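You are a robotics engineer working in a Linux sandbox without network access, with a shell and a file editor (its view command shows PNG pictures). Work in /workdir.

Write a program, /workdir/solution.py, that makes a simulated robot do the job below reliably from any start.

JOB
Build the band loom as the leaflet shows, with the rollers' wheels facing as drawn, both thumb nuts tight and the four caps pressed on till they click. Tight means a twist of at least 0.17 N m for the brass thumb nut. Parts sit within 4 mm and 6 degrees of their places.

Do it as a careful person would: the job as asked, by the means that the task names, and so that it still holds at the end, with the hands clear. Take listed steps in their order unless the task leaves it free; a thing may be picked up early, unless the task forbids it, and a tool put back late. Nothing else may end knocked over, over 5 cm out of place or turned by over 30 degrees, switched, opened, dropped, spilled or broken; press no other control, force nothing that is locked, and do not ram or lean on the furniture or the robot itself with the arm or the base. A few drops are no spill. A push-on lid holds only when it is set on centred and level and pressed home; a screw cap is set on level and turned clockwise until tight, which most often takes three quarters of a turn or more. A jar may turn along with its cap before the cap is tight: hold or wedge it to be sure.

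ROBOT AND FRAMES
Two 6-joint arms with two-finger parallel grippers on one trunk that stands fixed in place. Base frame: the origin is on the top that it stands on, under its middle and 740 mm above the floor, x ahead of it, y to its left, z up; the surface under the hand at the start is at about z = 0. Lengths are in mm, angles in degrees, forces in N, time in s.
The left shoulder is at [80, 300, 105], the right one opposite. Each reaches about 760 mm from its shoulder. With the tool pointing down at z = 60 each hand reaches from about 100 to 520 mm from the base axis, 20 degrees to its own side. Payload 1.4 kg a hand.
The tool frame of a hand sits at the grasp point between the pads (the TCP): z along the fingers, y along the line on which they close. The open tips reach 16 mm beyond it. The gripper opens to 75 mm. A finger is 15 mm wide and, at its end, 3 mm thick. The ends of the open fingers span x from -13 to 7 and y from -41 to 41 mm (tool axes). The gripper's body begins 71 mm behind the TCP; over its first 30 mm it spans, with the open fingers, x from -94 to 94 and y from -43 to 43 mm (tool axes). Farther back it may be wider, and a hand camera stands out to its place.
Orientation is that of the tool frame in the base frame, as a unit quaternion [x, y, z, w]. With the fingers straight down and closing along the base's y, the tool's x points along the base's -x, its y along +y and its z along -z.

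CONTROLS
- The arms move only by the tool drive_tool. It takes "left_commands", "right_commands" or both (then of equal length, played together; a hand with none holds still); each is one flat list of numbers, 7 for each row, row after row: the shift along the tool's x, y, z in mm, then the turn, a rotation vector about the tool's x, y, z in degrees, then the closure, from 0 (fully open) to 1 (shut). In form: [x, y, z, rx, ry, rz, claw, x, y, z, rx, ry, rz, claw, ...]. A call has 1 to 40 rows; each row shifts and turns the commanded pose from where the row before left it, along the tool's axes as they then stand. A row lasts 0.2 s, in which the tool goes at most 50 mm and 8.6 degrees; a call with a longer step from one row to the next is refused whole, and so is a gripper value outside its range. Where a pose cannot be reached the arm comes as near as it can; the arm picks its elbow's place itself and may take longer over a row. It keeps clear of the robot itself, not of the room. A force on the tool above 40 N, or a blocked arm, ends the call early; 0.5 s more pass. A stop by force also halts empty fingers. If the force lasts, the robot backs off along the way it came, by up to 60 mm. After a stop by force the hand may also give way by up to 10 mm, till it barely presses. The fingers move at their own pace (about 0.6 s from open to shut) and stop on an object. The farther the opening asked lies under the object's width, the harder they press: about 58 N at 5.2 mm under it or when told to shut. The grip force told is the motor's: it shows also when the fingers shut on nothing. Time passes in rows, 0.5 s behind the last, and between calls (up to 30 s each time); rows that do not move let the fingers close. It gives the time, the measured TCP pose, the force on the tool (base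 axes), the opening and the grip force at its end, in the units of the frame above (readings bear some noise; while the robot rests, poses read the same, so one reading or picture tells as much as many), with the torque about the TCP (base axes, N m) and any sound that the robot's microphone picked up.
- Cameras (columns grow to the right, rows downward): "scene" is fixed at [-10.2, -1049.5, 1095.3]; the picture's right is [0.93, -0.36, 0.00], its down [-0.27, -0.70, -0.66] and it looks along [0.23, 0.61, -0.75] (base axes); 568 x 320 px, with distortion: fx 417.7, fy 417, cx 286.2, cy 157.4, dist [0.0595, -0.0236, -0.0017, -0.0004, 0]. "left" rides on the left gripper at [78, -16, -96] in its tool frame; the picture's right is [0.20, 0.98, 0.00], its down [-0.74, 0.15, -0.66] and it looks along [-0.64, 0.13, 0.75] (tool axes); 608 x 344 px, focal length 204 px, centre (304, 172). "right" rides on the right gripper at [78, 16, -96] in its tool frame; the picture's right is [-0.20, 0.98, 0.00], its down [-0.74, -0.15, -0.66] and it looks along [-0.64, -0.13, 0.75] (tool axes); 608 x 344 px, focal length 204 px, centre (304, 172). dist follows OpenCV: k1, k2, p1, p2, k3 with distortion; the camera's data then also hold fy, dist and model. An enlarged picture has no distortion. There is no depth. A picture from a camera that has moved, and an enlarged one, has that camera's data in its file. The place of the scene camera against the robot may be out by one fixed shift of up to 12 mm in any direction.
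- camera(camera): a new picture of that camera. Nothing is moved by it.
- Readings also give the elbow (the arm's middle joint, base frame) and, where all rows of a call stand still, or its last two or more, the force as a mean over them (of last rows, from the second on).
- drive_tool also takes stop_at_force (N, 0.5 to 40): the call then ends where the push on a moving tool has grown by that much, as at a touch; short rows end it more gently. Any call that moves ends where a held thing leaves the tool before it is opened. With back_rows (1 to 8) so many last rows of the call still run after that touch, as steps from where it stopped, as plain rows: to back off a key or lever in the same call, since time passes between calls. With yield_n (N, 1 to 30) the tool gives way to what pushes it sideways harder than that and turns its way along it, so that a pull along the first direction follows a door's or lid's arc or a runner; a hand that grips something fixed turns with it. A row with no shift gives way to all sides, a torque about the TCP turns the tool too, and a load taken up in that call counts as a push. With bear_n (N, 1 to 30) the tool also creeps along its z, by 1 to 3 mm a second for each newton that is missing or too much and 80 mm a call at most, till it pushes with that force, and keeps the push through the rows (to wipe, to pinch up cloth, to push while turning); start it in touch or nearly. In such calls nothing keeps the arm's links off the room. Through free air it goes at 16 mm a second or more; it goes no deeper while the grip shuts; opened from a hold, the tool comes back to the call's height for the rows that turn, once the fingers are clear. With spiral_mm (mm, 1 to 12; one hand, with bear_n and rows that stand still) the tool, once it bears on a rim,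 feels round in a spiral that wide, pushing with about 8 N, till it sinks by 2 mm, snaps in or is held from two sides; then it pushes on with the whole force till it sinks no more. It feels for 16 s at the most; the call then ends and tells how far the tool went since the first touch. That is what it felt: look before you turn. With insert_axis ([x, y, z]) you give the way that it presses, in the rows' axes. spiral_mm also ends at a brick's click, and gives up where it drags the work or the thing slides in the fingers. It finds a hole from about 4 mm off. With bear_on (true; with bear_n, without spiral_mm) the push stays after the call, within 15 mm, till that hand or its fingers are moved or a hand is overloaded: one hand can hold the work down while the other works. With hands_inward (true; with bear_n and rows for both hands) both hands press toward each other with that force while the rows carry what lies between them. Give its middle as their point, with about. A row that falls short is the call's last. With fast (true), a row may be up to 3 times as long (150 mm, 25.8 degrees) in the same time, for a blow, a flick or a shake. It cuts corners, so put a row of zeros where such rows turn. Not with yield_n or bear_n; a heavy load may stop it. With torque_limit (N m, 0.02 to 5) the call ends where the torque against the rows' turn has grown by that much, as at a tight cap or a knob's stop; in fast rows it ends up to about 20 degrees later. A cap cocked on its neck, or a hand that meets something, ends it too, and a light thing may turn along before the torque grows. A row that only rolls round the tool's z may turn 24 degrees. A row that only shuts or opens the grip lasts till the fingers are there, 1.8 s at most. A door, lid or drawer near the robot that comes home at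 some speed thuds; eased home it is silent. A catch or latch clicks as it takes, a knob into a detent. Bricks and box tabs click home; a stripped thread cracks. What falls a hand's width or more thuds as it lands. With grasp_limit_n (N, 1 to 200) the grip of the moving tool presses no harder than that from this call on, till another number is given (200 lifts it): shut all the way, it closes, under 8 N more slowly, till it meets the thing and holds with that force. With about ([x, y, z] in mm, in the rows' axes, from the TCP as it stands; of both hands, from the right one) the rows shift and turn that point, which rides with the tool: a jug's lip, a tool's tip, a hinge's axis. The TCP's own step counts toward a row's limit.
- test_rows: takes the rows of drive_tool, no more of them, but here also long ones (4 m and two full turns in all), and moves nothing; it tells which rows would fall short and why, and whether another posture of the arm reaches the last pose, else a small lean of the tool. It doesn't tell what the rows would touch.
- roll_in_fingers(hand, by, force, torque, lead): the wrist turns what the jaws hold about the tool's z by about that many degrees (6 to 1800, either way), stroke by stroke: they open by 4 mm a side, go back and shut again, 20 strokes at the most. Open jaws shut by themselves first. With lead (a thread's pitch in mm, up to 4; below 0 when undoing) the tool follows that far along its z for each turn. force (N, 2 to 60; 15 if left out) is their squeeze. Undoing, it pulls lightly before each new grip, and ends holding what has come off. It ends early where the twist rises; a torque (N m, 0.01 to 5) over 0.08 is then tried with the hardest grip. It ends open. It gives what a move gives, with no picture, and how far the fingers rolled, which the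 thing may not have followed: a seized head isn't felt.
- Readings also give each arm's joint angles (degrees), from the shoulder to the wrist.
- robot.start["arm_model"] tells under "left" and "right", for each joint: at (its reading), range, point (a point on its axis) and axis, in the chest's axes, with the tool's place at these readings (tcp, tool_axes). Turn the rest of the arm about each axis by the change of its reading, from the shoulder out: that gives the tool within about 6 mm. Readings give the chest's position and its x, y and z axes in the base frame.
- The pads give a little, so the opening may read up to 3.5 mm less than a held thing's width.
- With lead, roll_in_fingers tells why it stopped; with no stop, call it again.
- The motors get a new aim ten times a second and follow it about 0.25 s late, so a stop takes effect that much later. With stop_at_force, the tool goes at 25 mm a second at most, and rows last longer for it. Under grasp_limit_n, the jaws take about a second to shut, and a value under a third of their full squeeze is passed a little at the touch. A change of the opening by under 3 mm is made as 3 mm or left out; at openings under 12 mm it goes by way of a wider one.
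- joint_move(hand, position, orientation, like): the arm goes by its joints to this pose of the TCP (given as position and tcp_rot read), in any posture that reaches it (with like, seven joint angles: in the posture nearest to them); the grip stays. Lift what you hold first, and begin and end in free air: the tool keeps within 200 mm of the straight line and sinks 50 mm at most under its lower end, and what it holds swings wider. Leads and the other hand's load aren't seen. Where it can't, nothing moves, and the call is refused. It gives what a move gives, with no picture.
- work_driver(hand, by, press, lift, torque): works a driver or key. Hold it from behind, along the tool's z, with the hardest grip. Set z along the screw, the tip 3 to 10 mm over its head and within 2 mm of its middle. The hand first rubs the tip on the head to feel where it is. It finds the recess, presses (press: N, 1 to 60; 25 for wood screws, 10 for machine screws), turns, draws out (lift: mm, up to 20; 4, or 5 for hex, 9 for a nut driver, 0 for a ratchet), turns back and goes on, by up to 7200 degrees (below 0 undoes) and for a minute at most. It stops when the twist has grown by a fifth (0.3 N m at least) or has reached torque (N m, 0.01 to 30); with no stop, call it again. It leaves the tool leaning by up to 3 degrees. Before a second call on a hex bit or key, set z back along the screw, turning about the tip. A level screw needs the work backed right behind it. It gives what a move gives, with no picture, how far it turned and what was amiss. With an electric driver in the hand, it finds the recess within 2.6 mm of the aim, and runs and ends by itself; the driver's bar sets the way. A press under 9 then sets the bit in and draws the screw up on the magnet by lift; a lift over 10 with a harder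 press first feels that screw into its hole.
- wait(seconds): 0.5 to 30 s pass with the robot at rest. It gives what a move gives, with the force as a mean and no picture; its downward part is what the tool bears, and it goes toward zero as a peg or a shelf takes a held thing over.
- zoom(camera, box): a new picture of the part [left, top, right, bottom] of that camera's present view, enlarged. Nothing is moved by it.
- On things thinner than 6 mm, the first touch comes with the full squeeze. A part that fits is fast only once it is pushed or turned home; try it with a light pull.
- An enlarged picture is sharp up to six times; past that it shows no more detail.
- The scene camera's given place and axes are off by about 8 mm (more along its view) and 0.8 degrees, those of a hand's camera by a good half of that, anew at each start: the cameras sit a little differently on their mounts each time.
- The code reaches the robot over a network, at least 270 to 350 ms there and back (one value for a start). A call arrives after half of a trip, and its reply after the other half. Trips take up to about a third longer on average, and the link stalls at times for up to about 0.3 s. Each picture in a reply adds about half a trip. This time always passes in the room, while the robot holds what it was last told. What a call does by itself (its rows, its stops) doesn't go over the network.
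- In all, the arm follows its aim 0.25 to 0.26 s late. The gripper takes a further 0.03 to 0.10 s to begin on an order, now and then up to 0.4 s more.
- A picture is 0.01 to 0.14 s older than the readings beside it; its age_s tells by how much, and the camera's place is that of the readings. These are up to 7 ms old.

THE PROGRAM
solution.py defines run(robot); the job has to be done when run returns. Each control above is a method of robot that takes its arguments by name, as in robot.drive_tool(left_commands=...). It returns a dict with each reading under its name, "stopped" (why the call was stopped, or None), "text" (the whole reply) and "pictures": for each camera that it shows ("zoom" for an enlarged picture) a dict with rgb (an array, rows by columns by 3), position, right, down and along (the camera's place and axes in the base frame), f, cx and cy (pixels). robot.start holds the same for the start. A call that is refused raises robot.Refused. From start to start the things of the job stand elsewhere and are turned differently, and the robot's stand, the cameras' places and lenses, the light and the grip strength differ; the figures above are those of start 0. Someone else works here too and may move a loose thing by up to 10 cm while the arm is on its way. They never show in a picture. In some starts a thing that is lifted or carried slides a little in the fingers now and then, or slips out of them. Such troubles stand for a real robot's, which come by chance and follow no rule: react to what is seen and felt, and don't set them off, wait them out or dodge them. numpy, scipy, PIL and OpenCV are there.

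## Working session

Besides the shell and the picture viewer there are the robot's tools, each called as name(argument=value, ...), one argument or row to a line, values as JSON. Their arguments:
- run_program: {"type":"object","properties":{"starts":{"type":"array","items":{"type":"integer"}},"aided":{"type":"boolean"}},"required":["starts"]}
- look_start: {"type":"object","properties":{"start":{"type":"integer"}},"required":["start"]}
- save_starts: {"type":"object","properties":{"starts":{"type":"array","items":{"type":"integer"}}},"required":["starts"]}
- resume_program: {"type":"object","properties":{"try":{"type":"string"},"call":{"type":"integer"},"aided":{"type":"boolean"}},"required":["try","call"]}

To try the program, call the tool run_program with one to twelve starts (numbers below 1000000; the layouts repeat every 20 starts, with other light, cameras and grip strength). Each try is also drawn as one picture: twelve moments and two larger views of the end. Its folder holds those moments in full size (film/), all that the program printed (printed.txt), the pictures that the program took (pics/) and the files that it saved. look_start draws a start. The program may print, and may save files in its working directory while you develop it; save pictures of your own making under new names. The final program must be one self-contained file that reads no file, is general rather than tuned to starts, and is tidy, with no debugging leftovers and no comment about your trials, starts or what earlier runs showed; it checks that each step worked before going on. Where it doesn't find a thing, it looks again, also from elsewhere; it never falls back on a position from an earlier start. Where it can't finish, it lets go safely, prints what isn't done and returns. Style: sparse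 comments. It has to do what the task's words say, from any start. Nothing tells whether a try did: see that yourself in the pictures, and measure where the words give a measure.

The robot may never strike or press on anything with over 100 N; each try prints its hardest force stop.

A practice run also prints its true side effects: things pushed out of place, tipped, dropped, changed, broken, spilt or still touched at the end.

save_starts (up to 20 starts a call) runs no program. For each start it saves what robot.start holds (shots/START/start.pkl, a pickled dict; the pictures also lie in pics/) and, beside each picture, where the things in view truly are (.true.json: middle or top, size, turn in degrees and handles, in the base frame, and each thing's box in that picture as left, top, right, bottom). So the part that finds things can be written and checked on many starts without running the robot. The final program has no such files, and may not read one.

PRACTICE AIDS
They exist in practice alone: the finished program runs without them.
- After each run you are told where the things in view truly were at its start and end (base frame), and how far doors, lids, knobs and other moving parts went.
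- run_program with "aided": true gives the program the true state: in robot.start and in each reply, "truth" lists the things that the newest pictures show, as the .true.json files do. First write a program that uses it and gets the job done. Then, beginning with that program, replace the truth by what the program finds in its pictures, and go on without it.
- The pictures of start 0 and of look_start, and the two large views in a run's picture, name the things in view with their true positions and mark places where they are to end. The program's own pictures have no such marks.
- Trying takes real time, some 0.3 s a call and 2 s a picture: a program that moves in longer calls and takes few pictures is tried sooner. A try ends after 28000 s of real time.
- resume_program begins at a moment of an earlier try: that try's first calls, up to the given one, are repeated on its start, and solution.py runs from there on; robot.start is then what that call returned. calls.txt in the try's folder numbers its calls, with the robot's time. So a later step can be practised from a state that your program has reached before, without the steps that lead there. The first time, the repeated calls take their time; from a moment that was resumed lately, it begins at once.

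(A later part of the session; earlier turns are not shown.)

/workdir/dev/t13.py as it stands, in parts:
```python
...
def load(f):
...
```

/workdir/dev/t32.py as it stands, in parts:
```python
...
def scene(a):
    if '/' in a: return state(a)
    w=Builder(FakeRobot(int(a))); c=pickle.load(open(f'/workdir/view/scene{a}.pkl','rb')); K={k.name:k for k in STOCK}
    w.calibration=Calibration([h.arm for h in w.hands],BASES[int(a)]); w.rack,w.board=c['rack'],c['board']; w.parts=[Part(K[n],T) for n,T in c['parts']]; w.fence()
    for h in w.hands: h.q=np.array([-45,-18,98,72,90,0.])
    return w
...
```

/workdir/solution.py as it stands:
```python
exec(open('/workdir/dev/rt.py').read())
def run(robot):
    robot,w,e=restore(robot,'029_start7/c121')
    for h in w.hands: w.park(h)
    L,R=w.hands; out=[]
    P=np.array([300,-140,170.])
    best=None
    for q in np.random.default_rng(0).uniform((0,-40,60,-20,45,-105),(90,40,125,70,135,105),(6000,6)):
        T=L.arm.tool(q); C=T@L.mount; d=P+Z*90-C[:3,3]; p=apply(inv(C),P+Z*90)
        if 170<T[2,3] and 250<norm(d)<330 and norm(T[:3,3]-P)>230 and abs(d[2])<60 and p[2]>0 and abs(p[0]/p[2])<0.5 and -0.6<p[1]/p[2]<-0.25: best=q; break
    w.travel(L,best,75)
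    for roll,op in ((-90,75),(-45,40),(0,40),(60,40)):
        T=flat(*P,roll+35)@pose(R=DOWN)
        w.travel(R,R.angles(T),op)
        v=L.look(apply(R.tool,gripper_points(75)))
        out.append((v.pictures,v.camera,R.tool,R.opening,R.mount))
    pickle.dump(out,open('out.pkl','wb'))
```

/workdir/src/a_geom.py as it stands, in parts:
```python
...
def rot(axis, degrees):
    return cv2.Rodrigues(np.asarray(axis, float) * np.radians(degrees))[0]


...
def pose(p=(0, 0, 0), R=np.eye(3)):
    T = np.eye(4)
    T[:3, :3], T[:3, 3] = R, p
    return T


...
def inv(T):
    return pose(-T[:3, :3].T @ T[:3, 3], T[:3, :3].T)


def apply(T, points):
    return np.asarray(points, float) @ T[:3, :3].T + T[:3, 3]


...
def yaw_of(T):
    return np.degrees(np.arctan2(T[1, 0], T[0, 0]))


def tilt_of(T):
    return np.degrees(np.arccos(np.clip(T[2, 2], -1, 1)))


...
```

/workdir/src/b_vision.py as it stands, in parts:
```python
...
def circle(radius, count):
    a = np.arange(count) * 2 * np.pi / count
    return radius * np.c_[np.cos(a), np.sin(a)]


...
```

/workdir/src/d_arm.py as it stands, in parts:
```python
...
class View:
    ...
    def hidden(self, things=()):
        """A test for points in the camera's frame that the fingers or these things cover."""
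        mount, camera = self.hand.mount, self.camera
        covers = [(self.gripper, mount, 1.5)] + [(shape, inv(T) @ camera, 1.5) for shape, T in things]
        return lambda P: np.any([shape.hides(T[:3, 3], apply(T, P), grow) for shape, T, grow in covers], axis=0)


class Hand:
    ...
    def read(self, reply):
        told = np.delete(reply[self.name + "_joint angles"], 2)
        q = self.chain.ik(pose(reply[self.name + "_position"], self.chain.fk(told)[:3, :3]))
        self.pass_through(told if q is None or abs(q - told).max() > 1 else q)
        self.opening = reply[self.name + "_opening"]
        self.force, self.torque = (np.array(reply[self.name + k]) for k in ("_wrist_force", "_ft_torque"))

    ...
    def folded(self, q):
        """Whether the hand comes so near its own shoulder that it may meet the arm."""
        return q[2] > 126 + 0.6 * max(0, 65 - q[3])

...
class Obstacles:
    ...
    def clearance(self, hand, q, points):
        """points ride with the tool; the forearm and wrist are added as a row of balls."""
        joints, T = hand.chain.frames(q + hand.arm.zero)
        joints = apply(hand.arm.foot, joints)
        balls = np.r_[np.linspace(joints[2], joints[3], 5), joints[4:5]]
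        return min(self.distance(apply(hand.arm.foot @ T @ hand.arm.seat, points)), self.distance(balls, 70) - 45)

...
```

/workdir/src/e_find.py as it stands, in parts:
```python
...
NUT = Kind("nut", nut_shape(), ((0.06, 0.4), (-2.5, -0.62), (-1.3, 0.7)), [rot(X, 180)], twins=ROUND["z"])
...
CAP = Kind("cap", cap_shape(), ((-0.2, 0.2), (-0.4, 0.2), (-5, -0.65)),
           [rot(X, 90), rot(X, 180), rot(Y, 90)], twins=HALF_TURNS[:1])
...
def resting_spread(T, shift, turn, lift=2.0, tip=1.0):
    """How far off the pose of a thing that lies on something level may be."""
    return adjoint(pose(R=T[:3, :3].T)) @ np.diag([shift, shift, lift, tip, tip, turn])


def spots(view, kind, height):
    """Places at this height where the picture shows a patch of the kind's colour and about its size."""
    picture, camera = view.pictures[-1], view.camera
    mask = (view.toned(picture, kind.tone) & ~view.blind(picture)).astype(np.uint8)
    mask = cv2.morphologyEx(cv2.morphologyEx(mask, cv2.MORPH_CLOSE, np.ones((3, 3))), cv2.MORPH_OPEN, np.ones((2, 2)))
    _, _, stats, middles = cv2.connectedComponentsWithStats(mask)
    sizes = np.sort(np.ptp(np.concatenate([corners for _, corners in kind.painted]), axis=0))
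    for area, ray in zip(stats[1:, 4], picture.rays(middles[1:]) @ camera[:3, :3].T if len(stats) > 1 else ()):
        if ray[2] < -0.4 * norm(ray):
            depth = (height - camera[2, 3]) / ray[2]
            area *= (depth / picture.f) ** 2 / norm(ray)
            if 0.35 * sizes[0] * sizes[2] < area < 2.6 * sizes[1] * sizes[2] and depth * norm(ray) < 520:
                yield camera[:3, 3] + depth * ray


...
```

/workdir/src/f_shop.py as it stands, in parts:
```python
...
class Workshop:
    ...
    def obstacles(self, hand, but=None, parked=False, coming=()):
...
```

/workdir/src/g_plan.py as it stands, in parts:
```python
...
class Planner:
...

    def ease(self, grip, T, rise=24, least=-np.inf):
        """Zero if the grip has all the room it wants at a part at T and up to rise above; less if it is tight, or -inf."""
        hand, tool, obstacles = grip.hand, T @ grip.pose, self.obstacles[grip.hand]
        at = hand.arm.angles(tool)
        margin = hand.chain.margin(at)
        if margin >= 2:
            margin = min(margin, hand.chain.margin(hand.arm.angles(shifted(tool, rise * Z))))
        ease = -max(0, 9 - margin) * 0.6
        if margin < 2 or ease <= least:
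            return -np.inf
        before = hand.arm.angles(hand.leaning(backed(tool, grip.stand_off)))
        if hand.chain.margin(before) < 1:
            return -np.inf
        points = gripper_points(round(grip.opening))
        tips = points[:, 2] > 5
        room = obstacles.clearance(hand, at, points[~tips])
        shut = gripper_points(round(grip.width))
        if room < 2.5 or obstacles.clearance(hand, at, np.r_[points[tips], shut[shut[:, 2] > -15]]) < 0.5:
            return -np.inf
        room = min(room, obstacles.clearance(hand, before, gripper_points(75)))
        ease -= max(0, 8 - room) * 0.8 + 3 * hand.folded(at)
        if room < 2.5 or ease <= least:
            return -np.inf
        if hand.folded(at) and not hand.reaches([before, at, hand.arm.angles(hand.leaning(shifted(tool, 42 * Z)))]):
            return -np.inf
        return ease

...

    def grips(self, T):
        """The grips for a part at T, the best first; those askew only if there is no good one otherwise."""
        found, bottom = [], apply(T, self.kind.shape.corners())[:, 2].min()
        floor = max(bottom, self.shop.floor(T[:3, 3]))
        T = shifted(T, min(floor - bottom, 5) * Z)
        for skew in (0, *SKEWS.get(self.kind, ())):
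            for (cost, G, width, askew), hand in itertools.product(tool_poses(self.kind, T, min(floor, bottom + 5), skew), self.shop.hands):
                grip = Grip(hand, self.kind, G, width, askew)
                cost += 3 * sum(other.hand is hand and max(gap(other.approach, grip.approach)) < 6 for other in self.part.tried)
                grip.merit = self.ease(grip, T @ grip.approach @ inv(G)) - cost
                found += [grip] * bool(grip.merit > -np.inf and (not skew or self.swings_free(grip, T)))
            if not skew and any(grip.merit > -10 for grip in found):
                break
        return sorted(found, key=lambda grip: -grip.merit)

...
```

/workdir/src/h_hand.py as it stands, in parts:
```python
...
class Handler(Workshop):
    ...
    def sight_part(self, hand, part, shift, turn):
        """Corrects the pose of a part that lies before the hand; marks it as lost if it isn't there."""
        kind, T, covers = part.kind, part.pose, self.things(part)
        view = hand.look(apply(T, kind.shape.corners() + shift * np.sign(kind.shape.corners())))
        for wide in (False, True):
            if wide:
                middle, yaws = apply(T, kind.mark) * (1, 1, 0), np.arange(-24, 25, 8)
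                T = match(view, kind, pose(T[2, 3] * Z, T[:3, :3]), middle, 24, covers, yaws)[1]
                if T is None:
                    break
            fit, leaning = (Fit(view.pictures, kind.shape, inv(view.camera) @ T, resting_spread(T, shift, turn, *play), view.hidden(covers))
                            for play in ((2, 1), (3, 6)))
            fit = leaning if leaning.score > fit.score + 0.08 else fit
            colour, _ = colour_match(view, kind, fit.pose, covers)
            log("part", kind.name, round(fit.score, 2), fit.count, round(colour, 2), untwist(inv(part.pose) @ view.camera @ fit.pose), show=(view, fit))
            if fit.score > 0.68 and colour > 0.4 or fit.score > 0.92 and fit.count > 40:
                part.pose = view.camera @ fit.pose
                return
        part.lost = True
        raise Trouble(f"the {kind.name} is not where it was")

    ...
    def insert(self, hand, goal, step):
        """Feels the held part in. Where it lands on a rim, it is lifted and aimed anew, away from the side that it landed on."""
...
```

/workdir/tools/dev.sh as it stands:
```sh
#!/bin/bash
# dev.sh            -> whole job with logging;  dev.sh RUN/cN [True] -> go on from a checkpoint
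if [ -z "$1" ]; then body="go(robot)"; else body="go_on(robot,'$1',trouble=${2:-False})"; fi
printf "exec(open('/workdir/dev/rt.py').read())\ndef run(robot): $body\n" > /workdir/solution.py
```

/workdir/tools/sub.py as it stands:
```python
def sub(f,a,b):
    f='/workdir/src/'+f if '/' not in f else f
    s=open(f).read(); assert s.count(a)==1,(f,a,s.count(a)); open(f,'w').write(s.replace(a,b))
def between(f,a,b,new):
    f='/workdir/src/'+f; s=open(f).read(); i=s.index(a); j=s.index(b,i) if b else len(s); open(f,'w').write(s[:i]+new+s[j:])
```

```bash
cd /workdir && cat src/b_vision.py && cat dev/replay.py tools/l.sh tools/fits.py tools/sub.py
```

```text
class Shape:
    """Edges to look for in pictures, and convex solids that hide things or must be avoided."""

    def __init__(self, step=3.0, rounding=0.0):
        self.step, self.rounding, self.edges, self.rods, self.solids = step, rounding, np.zeros((0, 5, 3)), [], []

    def line(self, a, b, face1, face2, bright=(0, 0, 0), trim=1.0):
        a, b = np.asarray(a, float), np.asarray(b, float)
        length, inward = norm(b - a), np.add(face1, face2) * self.rounding * (1 - max(np.dot(face1, face2), 0))
        count = max(1, round((length - 2 * trim) / self.step))
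        for t in trim + (np.arange(count) + 0.5) / count * (length - 2 * trim):
            row = [a + (b - a) * t / length - inward, (b - a) / length, face1, face2, bright]
            self.edges = np.concatenate([self.edges, [row]])
        return self

    def solid(self, points):
        hull = ConvexHull(points)
        self.solids.append((np.unique(hull.equations.round(5), axis=0), hull.points[hull.vertices]))
        return self

    def prism(self, outline, low, high, frame=np.eye(3), convex=True):
        """An anticlockwise outline in the frame's xy plane, drawn out along its z."""
        ends = [np.c_[outline, np.full(len(outline), h)] @ frame.T for h in (low, high)]
        axis = frame[:, 2]
        sides = np.cross(np.roll(ends[0], -1, axis=0) - ends[0], axis)
        sides /= norm(sides)[:, None]
        for i, side in enumerate(sides):
            for ring, face in zip(ends, (-axis, axis)):
                self.line(ring[i], ring[(i + 1) % len(ring)], side, face)
            if side @ sides[i - 1] < 0.8:
                self.line(ends[0][i], ends[1][i], side, sides[i - 1])
        return self.solid(np.concatenate(ends)) if convex else self

    def box(self, x, y, low, high, at=(0, 0)):
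        return self.prism(rectangle(x, y) + at, low, high)

    def opening(self, outline, height, frame=np.eye(3)):
        """The rim of a hole in the face at this height; the face is brighter than the hole."""
        ring, up = np.c_[outline, np.full(len(outline), height)] @ frame.T, frame[:, 2]
        for a, b in zip(ring, np.roll(ring, -1, axis=0)):
            self.line(a, b, up, up, np.cross(b - a, up), trim=min(1.0, norm(b - a) / 4))
        return self

    def rod(self, radius, low, high, frame=np.eye(3), at=(0, 0), rims=(True, True), bevel=0.0):
        count = int(np.clip(2 * np.pi * radius / self.step, 12, 40))
        axis, centre = frame[:, 2], frame @ (*at, 0)
        out = np.c_[circle(1, count), np.zeros(count)] @ frame.T
        for h, sign, rim in zip((low, high), (-1, 1), rims):
            for r in out if rim else ():
                point = centre + r * (radius - bevel) + axis * (h - sign * bevel)
                self.edges = np.concatenate([self.edges, [[point, np.cross(axis, r), r, sign * axis, 0 * r]]])
        self.rods.append((centre + axis * (low + 1.5), centre + axis * (high - 1.5), radius))
        ring = np.c_[circle(radius - bevel, 12), np.zeros(12)] @ frame.T + centre
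        return self.solid(np.concatenate([ring + axis * (low + bevel), ring + axis * (high - bevel)]))

    def add(self, shape, T):
        edges = shape.edges @ T[:3, :3].T
        edges[:, 0] += T[:3, 3]
        self.edges = np.concatenate([self.edges, edges])
        self.rods += [(apply(T, a), apply(T, b), radius) for a, b, radius in shape.rods]
        for _, corners in shape.solids:
            self.solid(apply(T, corners))
        return self

    def seen_from(self, eye):
        """Points, directions and bright sides of the edges that face the eye."""
        point, along, face1, face2, bright = self.edges.transpose(1, 0, 2)
        ray = (eye - point) / norm(eye - point)[:, None]
        c1, c2 = (ray * face1).sum(1), (ray * face2).sum(1)
        keep = (np.maximum(c1, c2) > 0.05) & ((np.minimum(c1, c2) < 0.02) | (np.minimum(c1, c2) > 0.15))
        found = [np.stack([point, along, bright], 1)[keep]]
        for a, b, radius in self.rods:
            axis = (b - a) / norm(b - a)
            out = eye - a - axis * (axis @ (eye - a))
            c = radius / max(norm(out), radius)
            for sign in (-1, 1):
                r = (c * out + sign * np.sqrt(1 - c * c) * np.cross(axis, out)) / norm(out) * radius
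                found.append([[p + r, axis, 0 * r] for p in np.linspace(a, b, 1 + int(norm(b - a) / self.step))])
        found = np.concatenate(found)
        return found[~self.hides(eye, found[:, 0], -0.15 - self.rounding)]

    def hides(self, eye, points, grow=0.0):
        hidden = np.zeros(len(points), bool)
        for planes, _ in self.solids:
            start = points @ planes[:, :3].T + planes[:, 3] - grow
            rate = (eye - points) @ planes[:, :3].T
            t = -start / np.where(abs(rate) < 1e-9, 1e-9, rate)
            enter, leave = np.where(rate < 0, t, 0).max(1), np.where(rate >= 0, t, 1).min(1)
            hidden |= np.maximum(enter, 0) < np.minimum(leave, 1)
        return hidden

    def distance(self, points):
        return np.min([(points @ p[:, :3].T + p[:, 3]).max(1) for p, _ in self.solids], axis=0)

    def corners(self):
        return np.concatenate([corners for _, corners in self.solids])


def rectangle(x, y):
    return np.array([(-x, -y), (x, -y), (x, y), (-x, y)]) / 2


def circle(radius, count):
    a = np.arange(count) * 2 * np.pi / count
    return radius * np.c_[np.cos(a), np.sin(a)]


PICTURE, FOCAL = np.array([608, 344]), 204.0


def camera_pose(data):
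    axes = np.array([data["right"], data["down"], data["along"]], float).T
    return pose(data["position"], Rotation.from_matrix(axes).as_matrix())


class Picture:
    def __init__(self, data):
        self.rgb = np.asarray(data["rgb"], np.float32)
        self.f, self.centre = data["f"], np.array([data["cx"], data["cy"]]) - 0.5
        self.size = np.array(self.rgb.shape[1::-1])

    def project(self, points):
        return points[..., :2] / np.maximum(points[..., 2:], 1) * self.f + self.centre

    def rays(self, pixels):
        return np.c_[(np.atleast_2d(pixels) - self.centre) / self.f, np.ones(len(np.atleast_2d(pixels)))]

    def inside(self, pixels, border=3):
        return ((pixels > border) & (pixels < self.size - 1 - border)).all(-1)

    def sample(self, pixels, image=None):
        p = pixels.astype(np.float32)
        return cv2.remap(self.rgb if image is None else image, p[..., 0], p[..., 1], cv2.INTER_LINEAR,
                         borderMode=cv2.BORDER_REPLICATE)

    def edge_peaks(self, pixels, normal, polarity, reach):
        """Strength and sub-pixel place of the colour steps along each normal."""
        s = np.arange(-reach - 4, reach + 5)
        line = pixels[:, None] + s[None, :, None] * normal[:, None]
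        along = normal[:, None, ::-1] * (1, -1)
        profile = sum(self.sample(line + k * along) for k in (-2, -1, 0, 1, 2)) / 5
        slope = gaussian_filter1d(profile, 0.9, axis=1, order=1)
        light = slope.mean(2)
        size = np.sqrt(light ** 2 + 2 * ((slope - light[..., None]) ** 2).sum(2))
        level = gaussian_filter1d(profile.mean(2), 2.5, axis=1) + 40
        before, here, after = size[:, 3:-5], size[:, 4:-4], size[:, 5:-3]
        peak = (here > before) & (here >= after) & (light[:, 4:-4] * polarity[:, None] >= 0)
        contrast = here / level[:, 4:-4]
        strength = peak * np.clip((contrast - 0.008) / (contrast + 0.02), 0, 1)
        return strength, s[4:-4] + peak * (after - before) / (2 * np.maximum(2 * here - before - after, 1e-6))

    @functools.lru_cache(4)
    def edge_maps(self, slack):
        """For eight directions, how near each pixel lies to an edge across that direction."""
        image = cv2.GaussianBlur(self.rgb, (0, 0), 0.8)
        level = cv2.GaussianBlur(image.mean(2), (0, 0), 2.5) + 40
        gx, gy = (cv2.Sobel(image, cv2.CV_32F, *d, scale=1 / 8) for d in ((1, 0), (0, 1)))
        sizes, maps = [], []
        directions = circle(1, 16)[:8].astype("f")
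        for c, s in directions:
            slope = c * gx + s * gy
            light = slope.mean(2, keepdims=True)
            sizes.append(np.sqrt(light[..., 0] ** 2 + 2 * ((slope - light) ** 2).sum(2)) / level)
        for k, (c, s) in enumerate(directions):
            beside = [cv2.warpAffine(sizes[k], np.array([[1, 0, d * c], [0, 1, d * s]]), self.size) for d in (1, -1)]
            ridge = (sizes[k] >= np.maximum(*beside)) & (sizes[k] > 2.2 * sizes[k - 4])
            strength = (ridge * np.clip((sizes[k] - 0.01) / (sizes[k] + 0.015), 0, 1)).astype("f")
            near = cv2.dilate(strength, cv2.getStructuringElement(cv2.MORPH_ELLIPSE, (2 * slack + 1,) * 2))
            near = cv2.GaussianBlur(near, (0, 0), 0.6 * slack)
            maps.append(near - 0.6 * cv2.blur(near, (12 * slack + 1,) * 2))
        return np.array(maps)

    def sweep(self, camera, shape, rest, places, yaws, slack, hidden):
        """Scores a shape that rests so, at these places and turns; gives (score, place, yaw)."""
        maps, back, found = self.edge_maps(slack), inv(camera), []
        tiles = np.unique(places[:, :2] // 90, axis=0, return_inverse=True)[1].ravel()
        for tile in range(tiles.max() + 1):
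            here = places[tiles == tile]
            middle, scores = here.mean(0), []
            for yaw in yaws:
                T = back @ flat(*middle, yaw) @ rest
                edges = shape.seen_from(inv(T)[:3, 3])
                edges = edges[::1 + len(edges) // 110]
                P = apply(T, edges[:, 0])
                tangent = self.project(P + 0.1 * edges[:, 1] @ T[:3, :3].T) - self.project(P)
                turn = np.rint(np.arctan2(tangent[:, 1], tangent[:, 0]) * 8 / np.pi + 4).astype(int) % 8
                weight = norm(tangent) / norm(tangent).sum()
                u, v = np.rint(self.project(P + ((here - middle) @ camera[:3, :3])[:, None])).astype(int).T
                u, v = np.clip(u, 0, self.size[0] - 1), np.clip(v, 0, self.size[1] - 1)
                scores.append(weight @ np.where(hidden[v, u], 0.08, maps[turn[:, None], v, u]))
            found += zip(np.max(scores, 0), here, np.asarray(yaws)[np.argmax(scores, 0)])
        return found


def peaks(found, apart, count):
    """The best of (score, place, ...) that lie apart from each other."""
    best = []
    for item in sorted(found, key=lambda item: -item[0]):
        if all(norm(item[1] - other[1]) > apart for other in best):
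            best.append(item)
            if len(best) == count:
                break
    return best


def grid(x, y, step, z=0.0):
    return block(np.arange(x[0], x[1] + 0.1, step), np.arange(y[0], y[1] + 0.1, step), (z,))


class Fit:
    """Pose of a shape in the camera's frame, fitted to the edges in pictures from one place.

    spread maps unit noise to twists in the shape's frame and says how far off the guess may be.
    hidden tells which points in the camera's frame other things cover."""

    def __init__(self, pictures, shape, guess, spread, hidden=None, keep=None):
        self.pictures, self.shape, self.hidden, self.keep = pictures, shape, hidden, keep
        self.guess, self.spread, self.pose = guess, spread, guess
        self.x, self.score, self.count = np.zeros(spread.shape[1]), 0.0, 0
        self.cov = spread @ spread.T
        random = np.random.default_rng(0)
        for width in (1.0, 0.25):
            if not self.search(width, random):
                return
        for sigma in (1.5, 1.0, 0.7):
            if not self.polish(sigma):
                return

    def move(self, x):
        self.x, self.pose = x, self.guess @ twist(self.spread @ x)

    def samples(self, pictures):
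        point, along, bright = self.shape.seen_from(inv(self.pose)[:3, 3]).transpose(1, 0, 2)
        P, R = apply(self.pose, point), self.pose[:3, :3]
        free = P[:, 2] > 20
        if self.hidden:
            free &= ~self.hidden(P)
        if self.keep:
            free &= self.keep(point)
        for picture in pictures:
            pixels = picture.project(P)
            tangent = picture.project(P + 0.1 * along @ R.T) - pixels
            use = free & picture.inside(pixels) & (norm(tangent) > 0.02 * picture.f / np.maximum(P[:, 2], 1))
            if use.sum() < 2:
                continue
            free = free & ~use
            p, pixels = P[use], pixels[use]
            normal = tangent[use, ::-1] * (-1, 1) / norm(tangent[use])[:, None]
            push = np.c_[normal, -(normal * p[:, :2]).sum(1) / p[:, 2]] * (picture.f / p[:, 2:]) @ R
            J = np.c_[push, np.radians(np.cross(point[use], push))]
            yield picture, pixels, normal, np.sign((push * bright[use]).sum(1)), J

    def search(self, width, random):
        """Annealed particle search over the edge responses, widest picture first."""
        found = list(self.samples(self.pictures[::-1] if width == 1 else self.pictures))
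        if sum(len(f[1]) for f in found) < 8:
            return False
        J = np.concatenate([f[4] for f in found]) @ self.spread
        reach = int(np.clip(3 * width * np.percentile(norm(J), 80), 5, 70))
        strength = np.concatenate([f[0].edge_peaks(*f[1:4], reach)[0] for f in found])
        some = random.permutation(len(J))[:220]
        J, strength = J[some], strength[some]
        s = np.arange(2 * reach + 1)
        cloud = random.normal(size=(2500, len(self.x))) * width
        cloud[0] = 0
        shape = np.linalg.cholesky(np.linalg.inv(J.T @ J / len(J) + np.eye(len(self.x)) * (reach / width / 8) ** 2))
        for sigma in np.geomspace(max(reach / 8, 1.3), 1.2, 5):
            field = (strength[:, None, :] * np.exp(-0.5 * ((s[:, None] - s) / sigma) ** 2).astype("f")).max(2)
            field = np.pad(field, ((0, 0), (1, 1)))
            place = np.clip(np.rint(cloud @ J.T).astype(int) + reach + 1, 0, 2 * reach + 2)
            score = field[np.arange(len(J)), place].mean(1) - 0.004 * ((cloud + self.x) ** 2).sum(1)
            best = cloud[np.argsort(-score)[:40]]
            noise = random.normal(size=(1200, len(self.x))) @ shape.T * sigma * 0.6
            cloud = np.concatenate([best, np.repeat(best, 30, axis=0) + noise])
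        self.move(self.x + best[0])
        return True

    def polish(self, sigma):
        found = list(self.samples(self.pictures))
        if sum(len(f[1]) for f in found) < 8:
            self.score = 0.0
            return False
        peaks = [f[0].edge_peaks(*f[1:4], 5) for f in found]
        strength, place = (np.concatenate(v) for v in zip(*peaks))
        J = np.concatenate([f[4] for f in found]) @ self.spread
        noise = np.concatenate([np.hypot(1.2, 0.5 * norm(f[4][:, :3])) for f in found])
        rows, step = np.arange(len(J)), np.zeros(len(self.x))
        for _ in range(5):
            off = place - (J @ step)[:, None]
            weight = strength * np.exp(-0.5 * (off / (sigma * noise[:, None] / 1.2)) ** 2)
            k = weight.argmax(1)
            w = weight[rows, k] / noise ** 2
            H = (J.T * w) @ J + np.eye(len(step))
            step = np.linalg.solve(H, (J.T * w) @ place[rows, k] - self.x)
        self.move(self.x + step)
        self.cov = self.spread @ np.linalg.inv(H) @ self.spread.T
        self.count = len(J)
        self.score = float(((strength > 0.15) & (abs(off) < 0.9 * noise[:, None])).any(1).mean())
        return True
exec(open('/workdir/dev/rt.py').read())
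sys.path.insert(0,'/workdir/tools'); from sheet import sheet
def log(*a,show=None): pass
built.log=log
def overlay(pic,shape,T,hidden=None,scale=1,im=None,col=(0,0,255)):
    if im is None: im=cv2.resize(np.ascontiguousarray(pic.rgb[:,:,::-1]).astype(np.uint8),None,fx=scale,fy=scale,interpolation=cv2.INTER_CUBIC)
    e=shape.seen_from(inv(T)[:3,3]); P=apply(T,e[:,0]); ok=P[:,2]>10
    if hidden: ok&=~hidden(P)
    for u,v in (pic.project(P[ok])+0.5)*scale-0.5:
        if abs(u)<1e4 and abs(v)<1e4: cv2.circle(im,(int(round(u*16)),int(round(v*16))),14,col,-1,cv2.LINE_AA,4)
    return im
def state(path): return patch(pickle.load(open('/workdir/runs/'+path+'.pkl','rb'))[1])
_L={}
def calls(run):
    if run not in _L: _L[run]={n:(name,kw,r) for n,name,kw,r in devlog.load('/workdir/runs/'+run)}
    return _L[run]
def view_at(run,w,n):
    """view whose wide picture is call n"""
    L=calls(run); h=w.hands[L[n][1]['camera']=='right']; k=n
    while h.name+'_opening' not in L[k][2]: k-=1
    h.read(L[k][2]); h.way=np.zeros(6)
    data=[L[n-1][2]['pictures']['zoom']] if L[n-1][0]=='zoom' else []
    data.append(list(L[n][2]['pictures'].values())[0])
    return View(h,[Picture(d) for d in data])
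#!/bin/bash
# l.sh RUN FROM TO [exclude-regex]
awk -v a=$2 -v b=$3 '$1>=a && $1<=b' /workdir/runs/$1/log.txt | grep -v -E "^[0-9]+ (${4:-xxx})" | tr -s ' '
import sys,glob,cv2,numpy as np
sys.path.insert(0,'/workdir/tools'); from sheet import sheet
run=sorted(glob.glob('/workdir/runs/'+sys.argv[1]+'*'))[0]; wide='w' in sys.argv[2]
ims=[cv2.imread('%s/fits/%04d.jpg'%(run,int(n))) for n in sys.argv[3:]]
sheet([i if wide else np.ascontiguousarray(i[:,:608]) for i in ims],int(sys.argv[2].strip('w')),'/workdir/view/s.png',1.0,sys.argv[3:])
def sub(f,a,b):
    f='/workdir/src/'+f if '/' not in f else f
    s=open(f).read(); assert s.count(a)==1,(f,a,s.count(a)); open(f,'w').write(s.replace(a,b))
def between(f,a,b,new):
    f='/workdir/src/'+f; s=open(f).read(); i=s.index(a); j=s.index(b,i) if b else len(s); open(f,'w').write(s[:i]+new+s[j:])
```

```bash
cd /workdir && cat > dev/t50.py <<'EOF'
exec(open('/workdir/dev/t32.py').read().split("if __name__")[0])
import json
w=scene('4')
print('board',w.board[:3,3],yaw_of(w.board))
for p in w.parts:
    if p.kind is NUT: print(p.pose[:3,3],tilt_of(p.pose),apply(inv(w.board),p.pose[:3,3]))
for f in glob.glob('/workdir/shots/4/pics/*.true.json')[:3]:
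    d=json.load(open(f)); 
    for t in (d if isinstance(d,list) else d.get('things',d)):
        if 'nut' in str(t.get('name','')) or 'board' in str(t.get('name','')) or 'tray' in str(t.get('name','')): print(t)
    break
EOF
python3 dev/t50.py; ls runs | grep -E "start4$|start3$"; python3 dev/why.py 4 nut | head -50
```

```text
board [ 380.4  -427.71    0.  ] -91.00582921793686
[ 362.37 -541.59    5.48] 0.17685436244200525 [114.18 -16.03   5.48]
[ 227.68 -368.88    5.89] 0.21777959302444203 [ -56.14 -153.73    5.89]
{'name': 'brass thumb nut', 'centre': [228.0, -368.0, 9.0], 'size': [25.0, 25.0, 13.0], 'yaw': 14.0, 'tilt': 30, 'foot_top_z': [-4.0, 22.0], 'box': [311, 222, 319, 228]}
{'name': 'brass thumb nut', 'centre': [364.0, -538.0, 7.0], 'size': [25.0, 25.0, 13.0], 'yaw': -86.0, 'tilt': 0, 'foot_top_z': [0.0, 13.0], 'box': [369, 234, 375, 241]}
{'name': 'grey parts board', 'centre': [382.0, 380.0, 9.0], 'size': [190.0, 290.0, 18.0], 'yaw': -90.0, 'tilt': 0, 'foot_top_z': [0.0, 18.0], 'box': [208, 86, 278, 131]}
009_start4
011_start3
011_start4
029_start3
[ 362.37 -541.59    5.48] 89.9998731252665 0.17685436244200525
  right 25 tilt 40 [-47.  11. 121.  18.  62. -40.] m 48 47 48 room 9.9 4.9 18.5 0.0 False
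  right 25 tilt 32 [-44.  15. 114.  27.  68. -40.] m 44 43 44 room 10.0 5.0 21.1 0.0 False
  right 25 tilt 24 [-42.  19. 106.  36.  74. -39.] m 41 39 40 room 9.8 5.0 23.0 0.0 False
  right 25 tilt 16 [-39.  24.  98.  45.  80. -38.] m 37 35 35 room 9.6 5.0 24.1 0.0 False
  right 25 tilt 8 [-37.  30.  90.  54.  85. -37.] m 32 29 27 room 9.3 5.0 24.3 0.0 False
  right 25 tilt 0 [-35.  36.  80.  63.  90. -35.] m 25 20 18 room 9.0 5.0 23.8 0.0 False
  right 25 tilt 8 [-33.  44.  70.  73.  94. -33.] m 15 10 7 room 8.9 5.0 23.6 0.0 False
  right 25 tilt 16 [-32.  52.  58.  84.  98. -31.] m 4 -1 3 room 8.7 5.0 22.6 -inf False
  right 25 tilt 40 [-49.  16. 114.  30.  55. -58.] m 44 43 43 room 12.7 4.8 18.1 0.0 False
  right 25 tilt 32 [-46.  18. 108.  36.  63. -57.] m 42 40 40 room 12.1 4.9 20.8 0.0 False
  right 25 tilt 24 [-42.  21. 103.  43.  70. -55.] m 39 37 37 room 11.5 4.9 22.7 0.0 False
  right 25 tilt 16 [-39.  25.  97.  49.  77. -53.] m 36 34 32 room 10.3 4.9 23.8 0.0 False
  right 25 tilt 8 [-36.  29.  90.  55.  84. -51.] m 33 28 26 room 8.3 4.9 24.2 0.0 False
  right 25 tilt 0 [-34.  35.  83.  62.  90. -49.] m 26 21 19 room 6.1 4.9 22.0 -1.5 False
  right 25 tilt 8 [-31.  40.  75.  70.  96. -46.] m 18 13 11 room 4.6 4.9 20.5 -2.7 False
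  right 25 tilt 16 [-29.  47.  67.  78. 101. -43.] m 10 5 2 room 4.2 4.9 17.9 -5.4 False
  right 25 tilt 24 [-27.  54.  57.  87. 106. -40.] m 1 -4 3 room 3.9 4.8 16.2 -inf False
  right 25 tilt 8 [-47.  21. 106.  50.  83. 118.] m 0 0 1 room 9.2 4.7 24.2 -inf False
  right 25 tilt 16 [-51.  19. 111.  43.  75. 115.] m 3 3 5 room 9.8 4.6 23.9 -3.6 False
  right 25 tilt 24 [-54.  18. 115.  37.  68. 113.] m 5 5 8 room 10.3 4.5 22.7 -2.2 False
  right 25 tilt 32 [-57.  19. 119.  31.  60. 111.] m 7 7 11 room 9.9 4.3 20.8 -1.0 False
  right 25 tilt 40 [-60.  20. 123.  25.  52. 109.] m 9 9 14 room 6.9 4.1 18.1 -1.0 False
  right 25 tilt 48 [-62.  23. 126.  18.  44. 109.] m 9 9 17 room -4.6 3.8 14.3 -inf False
  right 25 tilt 56 [-64.  26. 128.  10.  36. 109.] m 9 9 19 room -21.8 2.3 -0.6 -inf False
  right 25 tilt 40 [-50.  23. 104.  46.  51. -77.] m 39 37 33 room 13.4 4.6 18.2 0.0 False
  right 25 tilt 32 [-47.  23. 101.  48.  59. -74.] m 38 35 32 room 12.8 4.8 20.9 0.0 False
  right 25 tilt 24 [-43.  24.  98.  50.  67. -71.] m 37 33 30 room 11.7 4.8 22.8 0.0 False
  right 25 tilt 16 [-39.  26.  95.  53.  75. -69.] m 35 30 28 room 10.2 4.9 23.9 0.0 False
  right 25 tilt 8 [-36.  29.  91.  57.  83. -66.] m 31 26 24 room 8.4 4.9 24.2 0.0 False
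  right 25 tilt 0 [-33.  33.  87.  61.  90. -63.] m 27 22 20 room 5.9 4.8 21.9 -1.6 False
  right 25 tilt 8 [-30.  37.  82.  66.  97. -60.] m 22 17 15 room 3.9 4.8 20.4 -3.3 False
  right 25 tilt 16 [-27.  41.  76.  71. 104. -56.] m 17 12 9 room 1.8 4.8 18.0 -inf False
  right 25 tilt 24 [-25.  47.  70.  77. 110. -52.] m 11 6 2 room 1.4 4.7 13.9 -inf False
  right 25 tilt 32 [-23.  53.  63.  84. 115. -48.] m 4 -1 2 room 0.2 4.6 9.1 -inf False
  right 25 tilt 24 [-34.  34.  83.  74. 112. 118.] m 0 0 -2 room 7.5 4.7 19.2 -inf False
  right 25 tilt 16 [-38.  30.  88.  67. 105. 113.] m 5 5 4 room 8.3 4.8 21.3 -2.4 False
  right 25 tilt 8 [-41.  28.  93.  62.  98. 109.] m 9 9 8 room 9.1 4.8 23.7 0.0 False
  right 25 tilt 0 [-45.  26.  97.  57.  90. 105.] m 13 13 13 room 9.8 4.8 23.7 0.0 False
  right 25 tilt 8 [-48.  25. 100.  54.  82. 102.] m 16 16 17 room 10.6 4.7 24.2 0.0 False
  right 25 tilt 16 [-52.  25. 103.  50.  74.  98.] m 20 20 21 room 11.5 4.6 23.9 0.0 False
  right 25 tilt 24 [-55.  25. 105.  47.  66.  95.] m 23 23 25 room 12.5 4.4 22.9 0.0 False
  right 25 tilt 32 [-58.  27. 107.  45.  58.  92.] m 26 26 30 room 9.9 4.3 21.0 0.0 False
  right 25 tilt 40 [-61.  30. 108.  43.  50.  89.] m 29 29 34 room 6.9 4.0 18.3 -0.9 False
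  right 25 tilt 48 [-63.  33. 108.  42.  42.  86.] m 32 32 35 room -4.3 3.8 16.2 -inf False
  right 25 tilt 56 [-65.  37. 108.  42.  34.  82.] m 32 32 33 room -21.5 2.3 -0.0 -inf False
  right 25 tilt 40 [-50.  30.  92.  62.  50. -97.] m 21 21 17 room 16.0 4.5 25.0 0.0 False
  right 25 tilt 32 [-47.  28.  93.  60.  58. -92.] m 26 23 20 room 15.5 4.7 24.1 0.0 False
  right 25 tilt 24 [-43.  28.  93.  59.  66. -88.] m 29 24 22 room 13.8 4.8 22.6 0.0 False
  right 25 tilt 16 [-39.  28.  93.  58.  74. -84.] m 30 25 22 room 12.2 4.8 23.8 0.0 FalseTraceback (most recent call last):
  File "/workdir/dev/why.py", line 14, in <module>
    print(' ',hand.name,width,'tilt %.0f'%(180-tilt_of(tool)),at.round(),'m %.0f %.0f %.0f'%(m,up,hand.chain.margin(bef)),'room %.1f %.1f %.1f'%(O.clearance(hand,at,P[~tips]),O.clearance(hand,at,P[tips]),O.clearance(hand,bef,gripper_points(75)) if bef is not None else -9),'%.1f'%pl.ease(g,T@g.approach@inv(G)),g.askew and pl.swings_free(g,T))
    ~~~~~^^^^^^^^^^^^^^^^^^^^^^^^^^^^^^^^^^^^^^^^^^^^^^^^^^^^^^^^^^^^^^^^^^^^^^^^^^^^^^^^^^^^^^^^^^^^^^^^^^^^^^^^^^^^^^^^^^^^^^^^^^^^^^^^^^^^^^^^^^^^^^^^^^^^^^^^^^^^^^^^^^^^^^^^^^^^^^^^^^^^^^^^^^^^^^^^^^^^^^^^^^^^^^^^^^^^^^^^^^^^^^^^^^^^^^^^^^^^^^^^^^^^^^^^^^^^^^^^^^^^^^^^^^^^^^^^^^^^^^^^^^^^^^^^^^^^^^^^^^^^^^^^^^^^^^^^^^^^^^^^^^^^^^^^^^^^^^
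BrokenPipeError: [Errno 32] Broken pipe
```

```bash
cd /workdir && python3 dev/why.py 4 nut 227.7 2>/dev/null | awk '{for(i=1;i<=NF;i++) if($i=="room"){r=$(i+1);t=$(i+2)}; if(r>1 && t>-3) print}' | cut -c1-110 | head -30; cat > dev/t51.py <<'EOF'
import json,glob,numpy as np
for s in range(20):
    T={}
    for f in glob.glob(f'/workdir/shots/{s}/pics/*.true.json'):
        d=json.load(open(f))
        for t in (d if isinstance(d,list) else d.get('things',d)):
            if t.get('tilt',0)>3 and any(k in t['name'] for k in ('nut','cap','bar','roller')) : T[(t['name'],tuple(t['centre']))]=t['tilt']
    print(s,T)
EOF
python3 dev/t51.py
```

```text
  right 25 tilt 40 [  4. -17. 146.  55. 130.  95.] m 23 23 13 room 6.2 -2.9 16.8 -inf False
  right 25 tilt 32 [ -5. -20. 145.  52. 122.  85.] m 30 29 24 room 7.4 -2.9 19.4 -inf False
  right 25 tilt 32 [ -6. -27. 150.  46. 120.  66.] m 25 30 30 room 1.4 -2.6 18.8 -inf False
  right 25 tilt 24 [-14. -25. 147.  46. 111.  59.] m 28 33 31 room 2.6 -2.9 20.8 -inf False
  right 25 tilt 0 [ -10.  -21.  146.   56.   90. -115.] m 3 3 3 room 3.8 -2.9 9.8 -inf False
  right 25 tilt 16 [  7. -24. 152.  50. 106. -98.] m 20 20 24 room 1.8 -2.6 18.7 -inf False
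  right 25 tilt 24 [-16. -28. 149.  42. 106.  42.] m 26 31 31 room 2.4 -2.7 17.1 -inf False
  right 25 tilt 16 [   4.  -33.  156.   50.  104. -117.] m 1 1 6 room 1.3 -2.2 16.6 -inf False
  right 25 tilt 40 [ -7. -48. 161.  34. 114.  31.] m 14 19 19 room 4.0 -1.1 21.6 -inf False
  right 25 tilt 32 [-13. -39. 156.  36. 106.  28.] m 19 24 24 room 3.0 -1.2 19.1 -inf False
  right 25 tilt 24 [-18. -31. 151.  39. 101.  25.] m 24 29 29 room 2.2 -1.3 20.3 -inf False
  right 25 tilt 16 [-22. -22. 145.  43.  96.  23.] m 30 34 35 room 3.3 -1.4 19.4 -inf False
  right 25 tilt 8 [-25. -14. 140.  47.  93.  20.] m 35 35 32 room 3.9 -2.9 19.5 -inf False
  right 25 tilt 40 [  28.  -50.  173.   45.  128. -112.] m 2 6 10 room 1.3 -1.8 20.8 -inf False
  right 25 tilt 40 [-16. -54. 164.  32.  99.  10.] m 11 17 17 room 4.4 -1.2 22.3 -inf False
  right 25 tilt 32 [-19. -43. 158.  34.  96.   9.] m 17 22 22 room 5.3 -1.1 20.4 -inf False
  right 25 tilt 24 [-21. -32. 152.  37.  94.   8.] m 23 28 28 room 5.1 -1.2 20.3 -inf False
  right 25 tilt 16 [-22. -23. 146.  42.  92.   8.] m 29 34 34 room 3.5 -1.5 20.4 -inf False
  right 25 tilt 8 [-23. -14. 140.  46.  91.   7.] m 35 35 32 room 4.0 -2.9 20.9 -inf False
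  right 25 tilt 40 [-28. -54. 164.  32.  82. -10.] m 11 17 17 room 8.9 -1.7 22.8 -inf False
  right 25 tilt 32 [-25. -43. 158.  34.  85.  -9.] m 17 22 22 room 6.8 -1.2 21.5 -inf False
  right 25 tilt 24 [-24. -32. 152.  37.  87.  -8.] m 23 28 28 room 5.7 -1.0 20.1 -inf False
  right 25 tilt 16 [-22. -23. 146.  42.  88.  -7.] m 29 34 34 room 5.7 -0.8 21.7 -inf False
  right 25 tilt 8 [-22. -14. 140.  46.  89.  -6.] m 35 35 32 room 5.2 -1.0 22.1 -inf False
  right 25 tilt 0 [-21.  -5. 134.  52.  90.  -6.] m 36 30 28 room 4.4 -1.3 19.8 -inf False
  right 25 tilt 8 [-20.   3. 128.  57.  91.  -5.] m 31 25 22 room 1.1 -1.2 20.4 -inf False
  right 25 tilt 40 [-38. -48. 162.  34.  67. -31.] m 13 19 19 room 10.2 1.5 25.0 -inf False
  right 25 tilt 32 [-31. -40. 156.  36.  74. -27.] m 19 24 24 room 10.0 1.2 24.8 -inf False
  right 25 tilt 24 [-27. -31. 151.  39.  80. -25.] m 24 29 29 room 9.3 0.6 25.0 -inf False
  right 25 tilt 16 [-23. -22. 145.  43.  84. -22.] m 30 34 35 room 8.1 0.2 22.3 -inf False
0 {('green cloth roller', (326.0, -438.0, 30.0)): 8, ('red warp roller', (326.0, -510.0, 30.0)): 8}
1 {('green cloth roller', (326.0, -388.0, 30.0)): 8, ('red warp roller', (326.0, -460.0, 30.0)): 8}
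2 {('green cloth roller', (326.0, -438.0, 30.0)): 8, ('red warp roller', (326.0, -510.0, 30.0)): 8}
3 {('green cloth roller', (326.0, -438.0, 30.0)): 8, ('red warp roller', (326.0, -510.0, 30.0)): 8, ('brass thumb nut', (345.0, -386.0, 9.0)): 29}
4 {('green cloth roller', (326.0, -388.0, 30.0)): 8, ('red warp roller', (326.0, -460.0, 30.0)): 8, ('brass thumb nut', (228.0, -368.0, 9.0)): 30}
5 {('green cloth roller', (312.0, -271.0, 30.0)): 8, ('red warp roller', (293.0, -340.0, 30.0)): 8}
6 {('green cloth roller', (245.0, -327.0, 30.0)): 8, ('red warp roller', (245.0, -399.0, 30.0)): 8}
7 {('green cloth roller', (276.0, -388.0, 30.0)): 8, ('red warp roller', (276.0, -460.0, 30.0)): 8}
8 {('green cloth roller', (225.0, -437.0, 30.0)): 8, ('red warp roller', (222.0, -509.0, 30.0)): 8}
9 {('green cloth roller', (316.0, -336.0, 30.0)): 8, ('red warp roller', (317.0, -408.0, 30.0)): 8}
10 {('green cloth roller', (309.0, -426.0, 30.0)): 8, ('red warp roller', (305.0, -498.0, 30.0)): 8}
11 {('green cloth roller', (326.0, -338.0, 30.0)): 8, ('red warp roller', (326.0, -410.0, 30.0)): 8}
12 {('green cloth roller', (314.0, -339.0, 30.0)): 8, ('red warp roller', (318.0, -410.0, 30.0)): 8}
13 {('green cloth roller', (326.0, -338.0, 30.0)): 8, ('red warp roller', (326.0, -410.0, 30.0)): 8}
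14 {('green cloth roller', (326.0, -288.0, 30.0)): 8, ('red warp roller', (326.0, -360.0, 30.0)): 8}
15 {('green cloth roller', (195.0, -421.0, 30.0)): 8}
16 {('green cloth roller', (276.0, -388.0, 30.0)): 8, ('red warp roller', (276.0, -460.0, 30.0)): 8}
17 {('green cloth roller', (307.0, -439.0, 30.0)): 8, ('red warp roller', (308.0, -511.0, 30.0)): 8}
18 {('green cloth roller', (326.0, -288.0, 30.0)): 8, ('red warp roller', (326.0, -360.0, 30.0)): 8}
19 {('green cloth roller', (244.0, -498.0, 30.0)): 8, ('red warp roller', (264.0, -567.0, 30.0)): 8}
```

```bash
cd /workdir && tools/l.sh 029_start3 60 400 "sight|  sink|off|steer" | head -70; ls runs/029_start3 | head -30
```

```text
61 calib left 0.97 457 [-0.2 -0.01 -0.12 -0.14 0.06 0.03]
81 trays [(0.96, array([348., 128.]), 90), (0.94, array([ 396., -468.]), 92), (0.38, array([700., 100.]), 0)]
81 racks [np.float64(0.6), np.float64(1.12), np.float64(0.53), np.float64(0.7)]
81 detect bar [(0.84, array([ 211., -348., 6.])), (0.32, array([242., 150., 14.])), (0.3, array([306., 103., 14.]))]
81 detect nut [(0.69, array([ 397., -600., 6.])), (0.66, array([ 358., -376., 6.]))]
81 detect green roller [(0.86, array([ 344., -430., 28.]))]
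81 detect red roller [(0.8, array([ 347., -500., 29.])), (0.36, array([ 409., -495., 29.])), (0.36, array([ 385., -500., 29.])), (0.35, array([ 313., -502., 28.]))]
81 detect cap [(0.86, array([443., -2., 9.])), (0.86, array([ 475., -265., 9.])), (0.84, array([ 497., -163., 9.])), (0.84, array([ 442., -322., 9.])), (0.5, array([576., 14., 10.])), (0.47, array([ 235., -326., 9.]))]
81 plan bar [ 211. -348. 6.] ('right', 'final', 4.0, 7, 22)
85 part bar 0.02 91 0.0 [ 0.54 0.55 -0.12 0.02 0. -0.12]
85 TROUBLE the bar is not where it was
88 TROUBLE -0.0013333333333331865 is not a number from 0 to 1
90 TROUBLE -0.0013333333333331865 is not a number from 0 to 1
92 TROUBLE -0.0013333333333331865 is not a number from 0 to 1
94 TROUBLE -0.0013333333333331865 is not a number from 0 to 1
96 TROUBLE -0.0013333333333331865 is not a number from 0 to 1
c81.pkl
c85.pkl
c88.pkl
c90.pkl
c92.pkl
c94.pkl
c96.pkl
calls.txt
film
film.png
fits
log.pkl
log.txt
pics
printed.txt
solution.py
```

```bash
cd /workdir && cat > /tmp/e.py <<'EOF'
import sys; sys.path.insert(0,'/workdir/tools')
from sub import *
sub('g_plan.py','''    def ease(self, grip, T, rise=24, least=-np.inf):
''','''    def ease(self, grip, T, rise=24, least=-np.inf, graze=0):
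''')
sub('g_plan.py','''        if room < 2.5 or obstacles.clearance(hand, at, np.r_[points[tips], shut[shut[:, 2] > -15]]) < 0.5:
            return -np.inf
''','''        if room < 2.5:
            return -np.inf
        rub = max(0, 0.5 - obstacles.clearance(hand, at, np.r_[points[tips], shut[shut[:, 2] > -15]]))
        if rub > graze:
            return -np.inf
''')
sub('g_plan.py','''        ease -= max(0, 8 - room) * 0.8 + 3 * hand.folded(at)
''','''        ease -= max(0, 8 - room) * 0.8 + 3 * hand.folded(at) + 2 * (rub + graze)
''')
sub('g_plan.py','''    def grips(self, T):
        """The grips for a part at T, the best first; those askew only if there is no good one otherwise."""''','''    def grips(self, T, graze=0):
        """The grips for a part at T, the best first; askew ones if there is no good one, grazing ones if there is none."""''')
sub('g_plan.py','''self.ease(grip, T @ grip.approach @ inv(G)) - cost''','''self.ease(grip, T @ grip.approach @ inv(G), graze=graze) - cost''')
sub('g_plan.py','''        return sorted(found, key=lambda grip: -grip.merit)''','''        return sorted(found, key=lambda grip: -grip.merit) if found or graze else self.grips(T, 3.5)''')
between('h_hand.py','''            fit, leaning = (Fit(''','''            colour, _ = colour_match''','''            fit = fit_lying(view, kind, T, shift, turn, covers)
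''')
sub('e_find.py','''def spots(view, kind, height):''','''def fit_lying(view, kind, T, shift, turn, covers):
    """Fits a part that lies at about T; a small one may lean steeply on something."""
    def fit_from(T, lift, tip):
        return Fit(view.pictures, kind.shape, inv(view.camera) @ T, resting_spread(T, shift, turn, lift, tip), view.hidden(covers))

    level = fit_from(T, 2, 1)
    steep = [pose(T[:3, 3] + 2 * Z, rot((*axis, 0), 25) @ T[:3, :3]) for axis in circle(1, 6) if kind in (NUT, CAP) and level.score < 0.9]
    leaning = max((fit_from(guess, 3, 6) for guess in (T, *steep)), key=lambda fit: fit.score)
    return leaning if leaning.score > level.score + 0.08 else level


def spots(view, kind, height):''')
EOF
python3 /tmp/e.py; sed -n 1,60p src/a_geom.py; python3 dev/t32.py 4 029_start3/c81
```

```text
"""Builds the band loom with two arms, steering by the hand cameras. Units: mm, degrees, N."""
import contextlib
import functools
import itertools
import re

import cv2
import numpy as np
from scipy.ndimage import gaussian_filter1d
from scipy.optimize import least_squares
from scipy.spatial import ConvexHull
from scipy.spatial.transform import Rotation

X, Y, Z = np.eye(3)
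DOWN = np.diag([-1.0, 1.0, -1.0])


def rot(axis, degrees):
    return cv2.Rodrigues(np.asarray(axis, float) * np.radians(degrees))[0]


def rotvec(R):
    return Rotation.from_matrix(R[:3, :3]).as_rotvec(degrees=True)


def pose(p=(0, 0, 0), R=np.eye(3)):
    T = np.eye(4)
    T[:3, :3], T[:3, 3] = R, p
    return T


def flat(x, y, z, yaw):
    return pose((x, y, z), rot(Z, yaw))


def twist(v):
    return pose(v[:3], rot(v[3:6], 1))


def untwist(T):
    return np.r_[T[:3, 3], rotvec(T)]


def adjoint(T):
    """Carries a twist from the frame T into its parent."""
    A = np.kron(np.eye(2), T[:3, :3])
    A[:3, 3:] = np.radians(np.cross(T[:3, 3], T[:3, :3].T).T)
    return A


def inv(T):
    return pose(-T[:3, :3].T @ T[:3, 3], T[:3, :3].T)


def apply(T, points):
    return np.asarray(points, float) @ T[:3, :3].T + T[:3, 3]


def shifted(T, d):
    return pose(T[:3, 3] + d, T[:3, :3])
4 7s bar:R8 nut:R16(r200) nut:R0(r200) pos:L16 pos:L8 pos:R16 pos:R24 gre:R15 red:R9 cap:L24 cap:L24 cap:R0~ cap:R0 com:R48 car:L0>R8
029_start3/c81 8s bar:R7 nut:R16(r200) nut:R0(r200) pos:L16 pos:L8 pos:R8 pos:R16 gre:R15 red:R8 cap:R16 cap:R16 cap:R8 cap:R8~ com:R32 car:L0>R8
```

```bash
cd /workdir && tools/dev.sh && cat solution.py
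```

```text
exec(open('/workdir/dev/rt.py').read())
def run(robot): go(robot)
```

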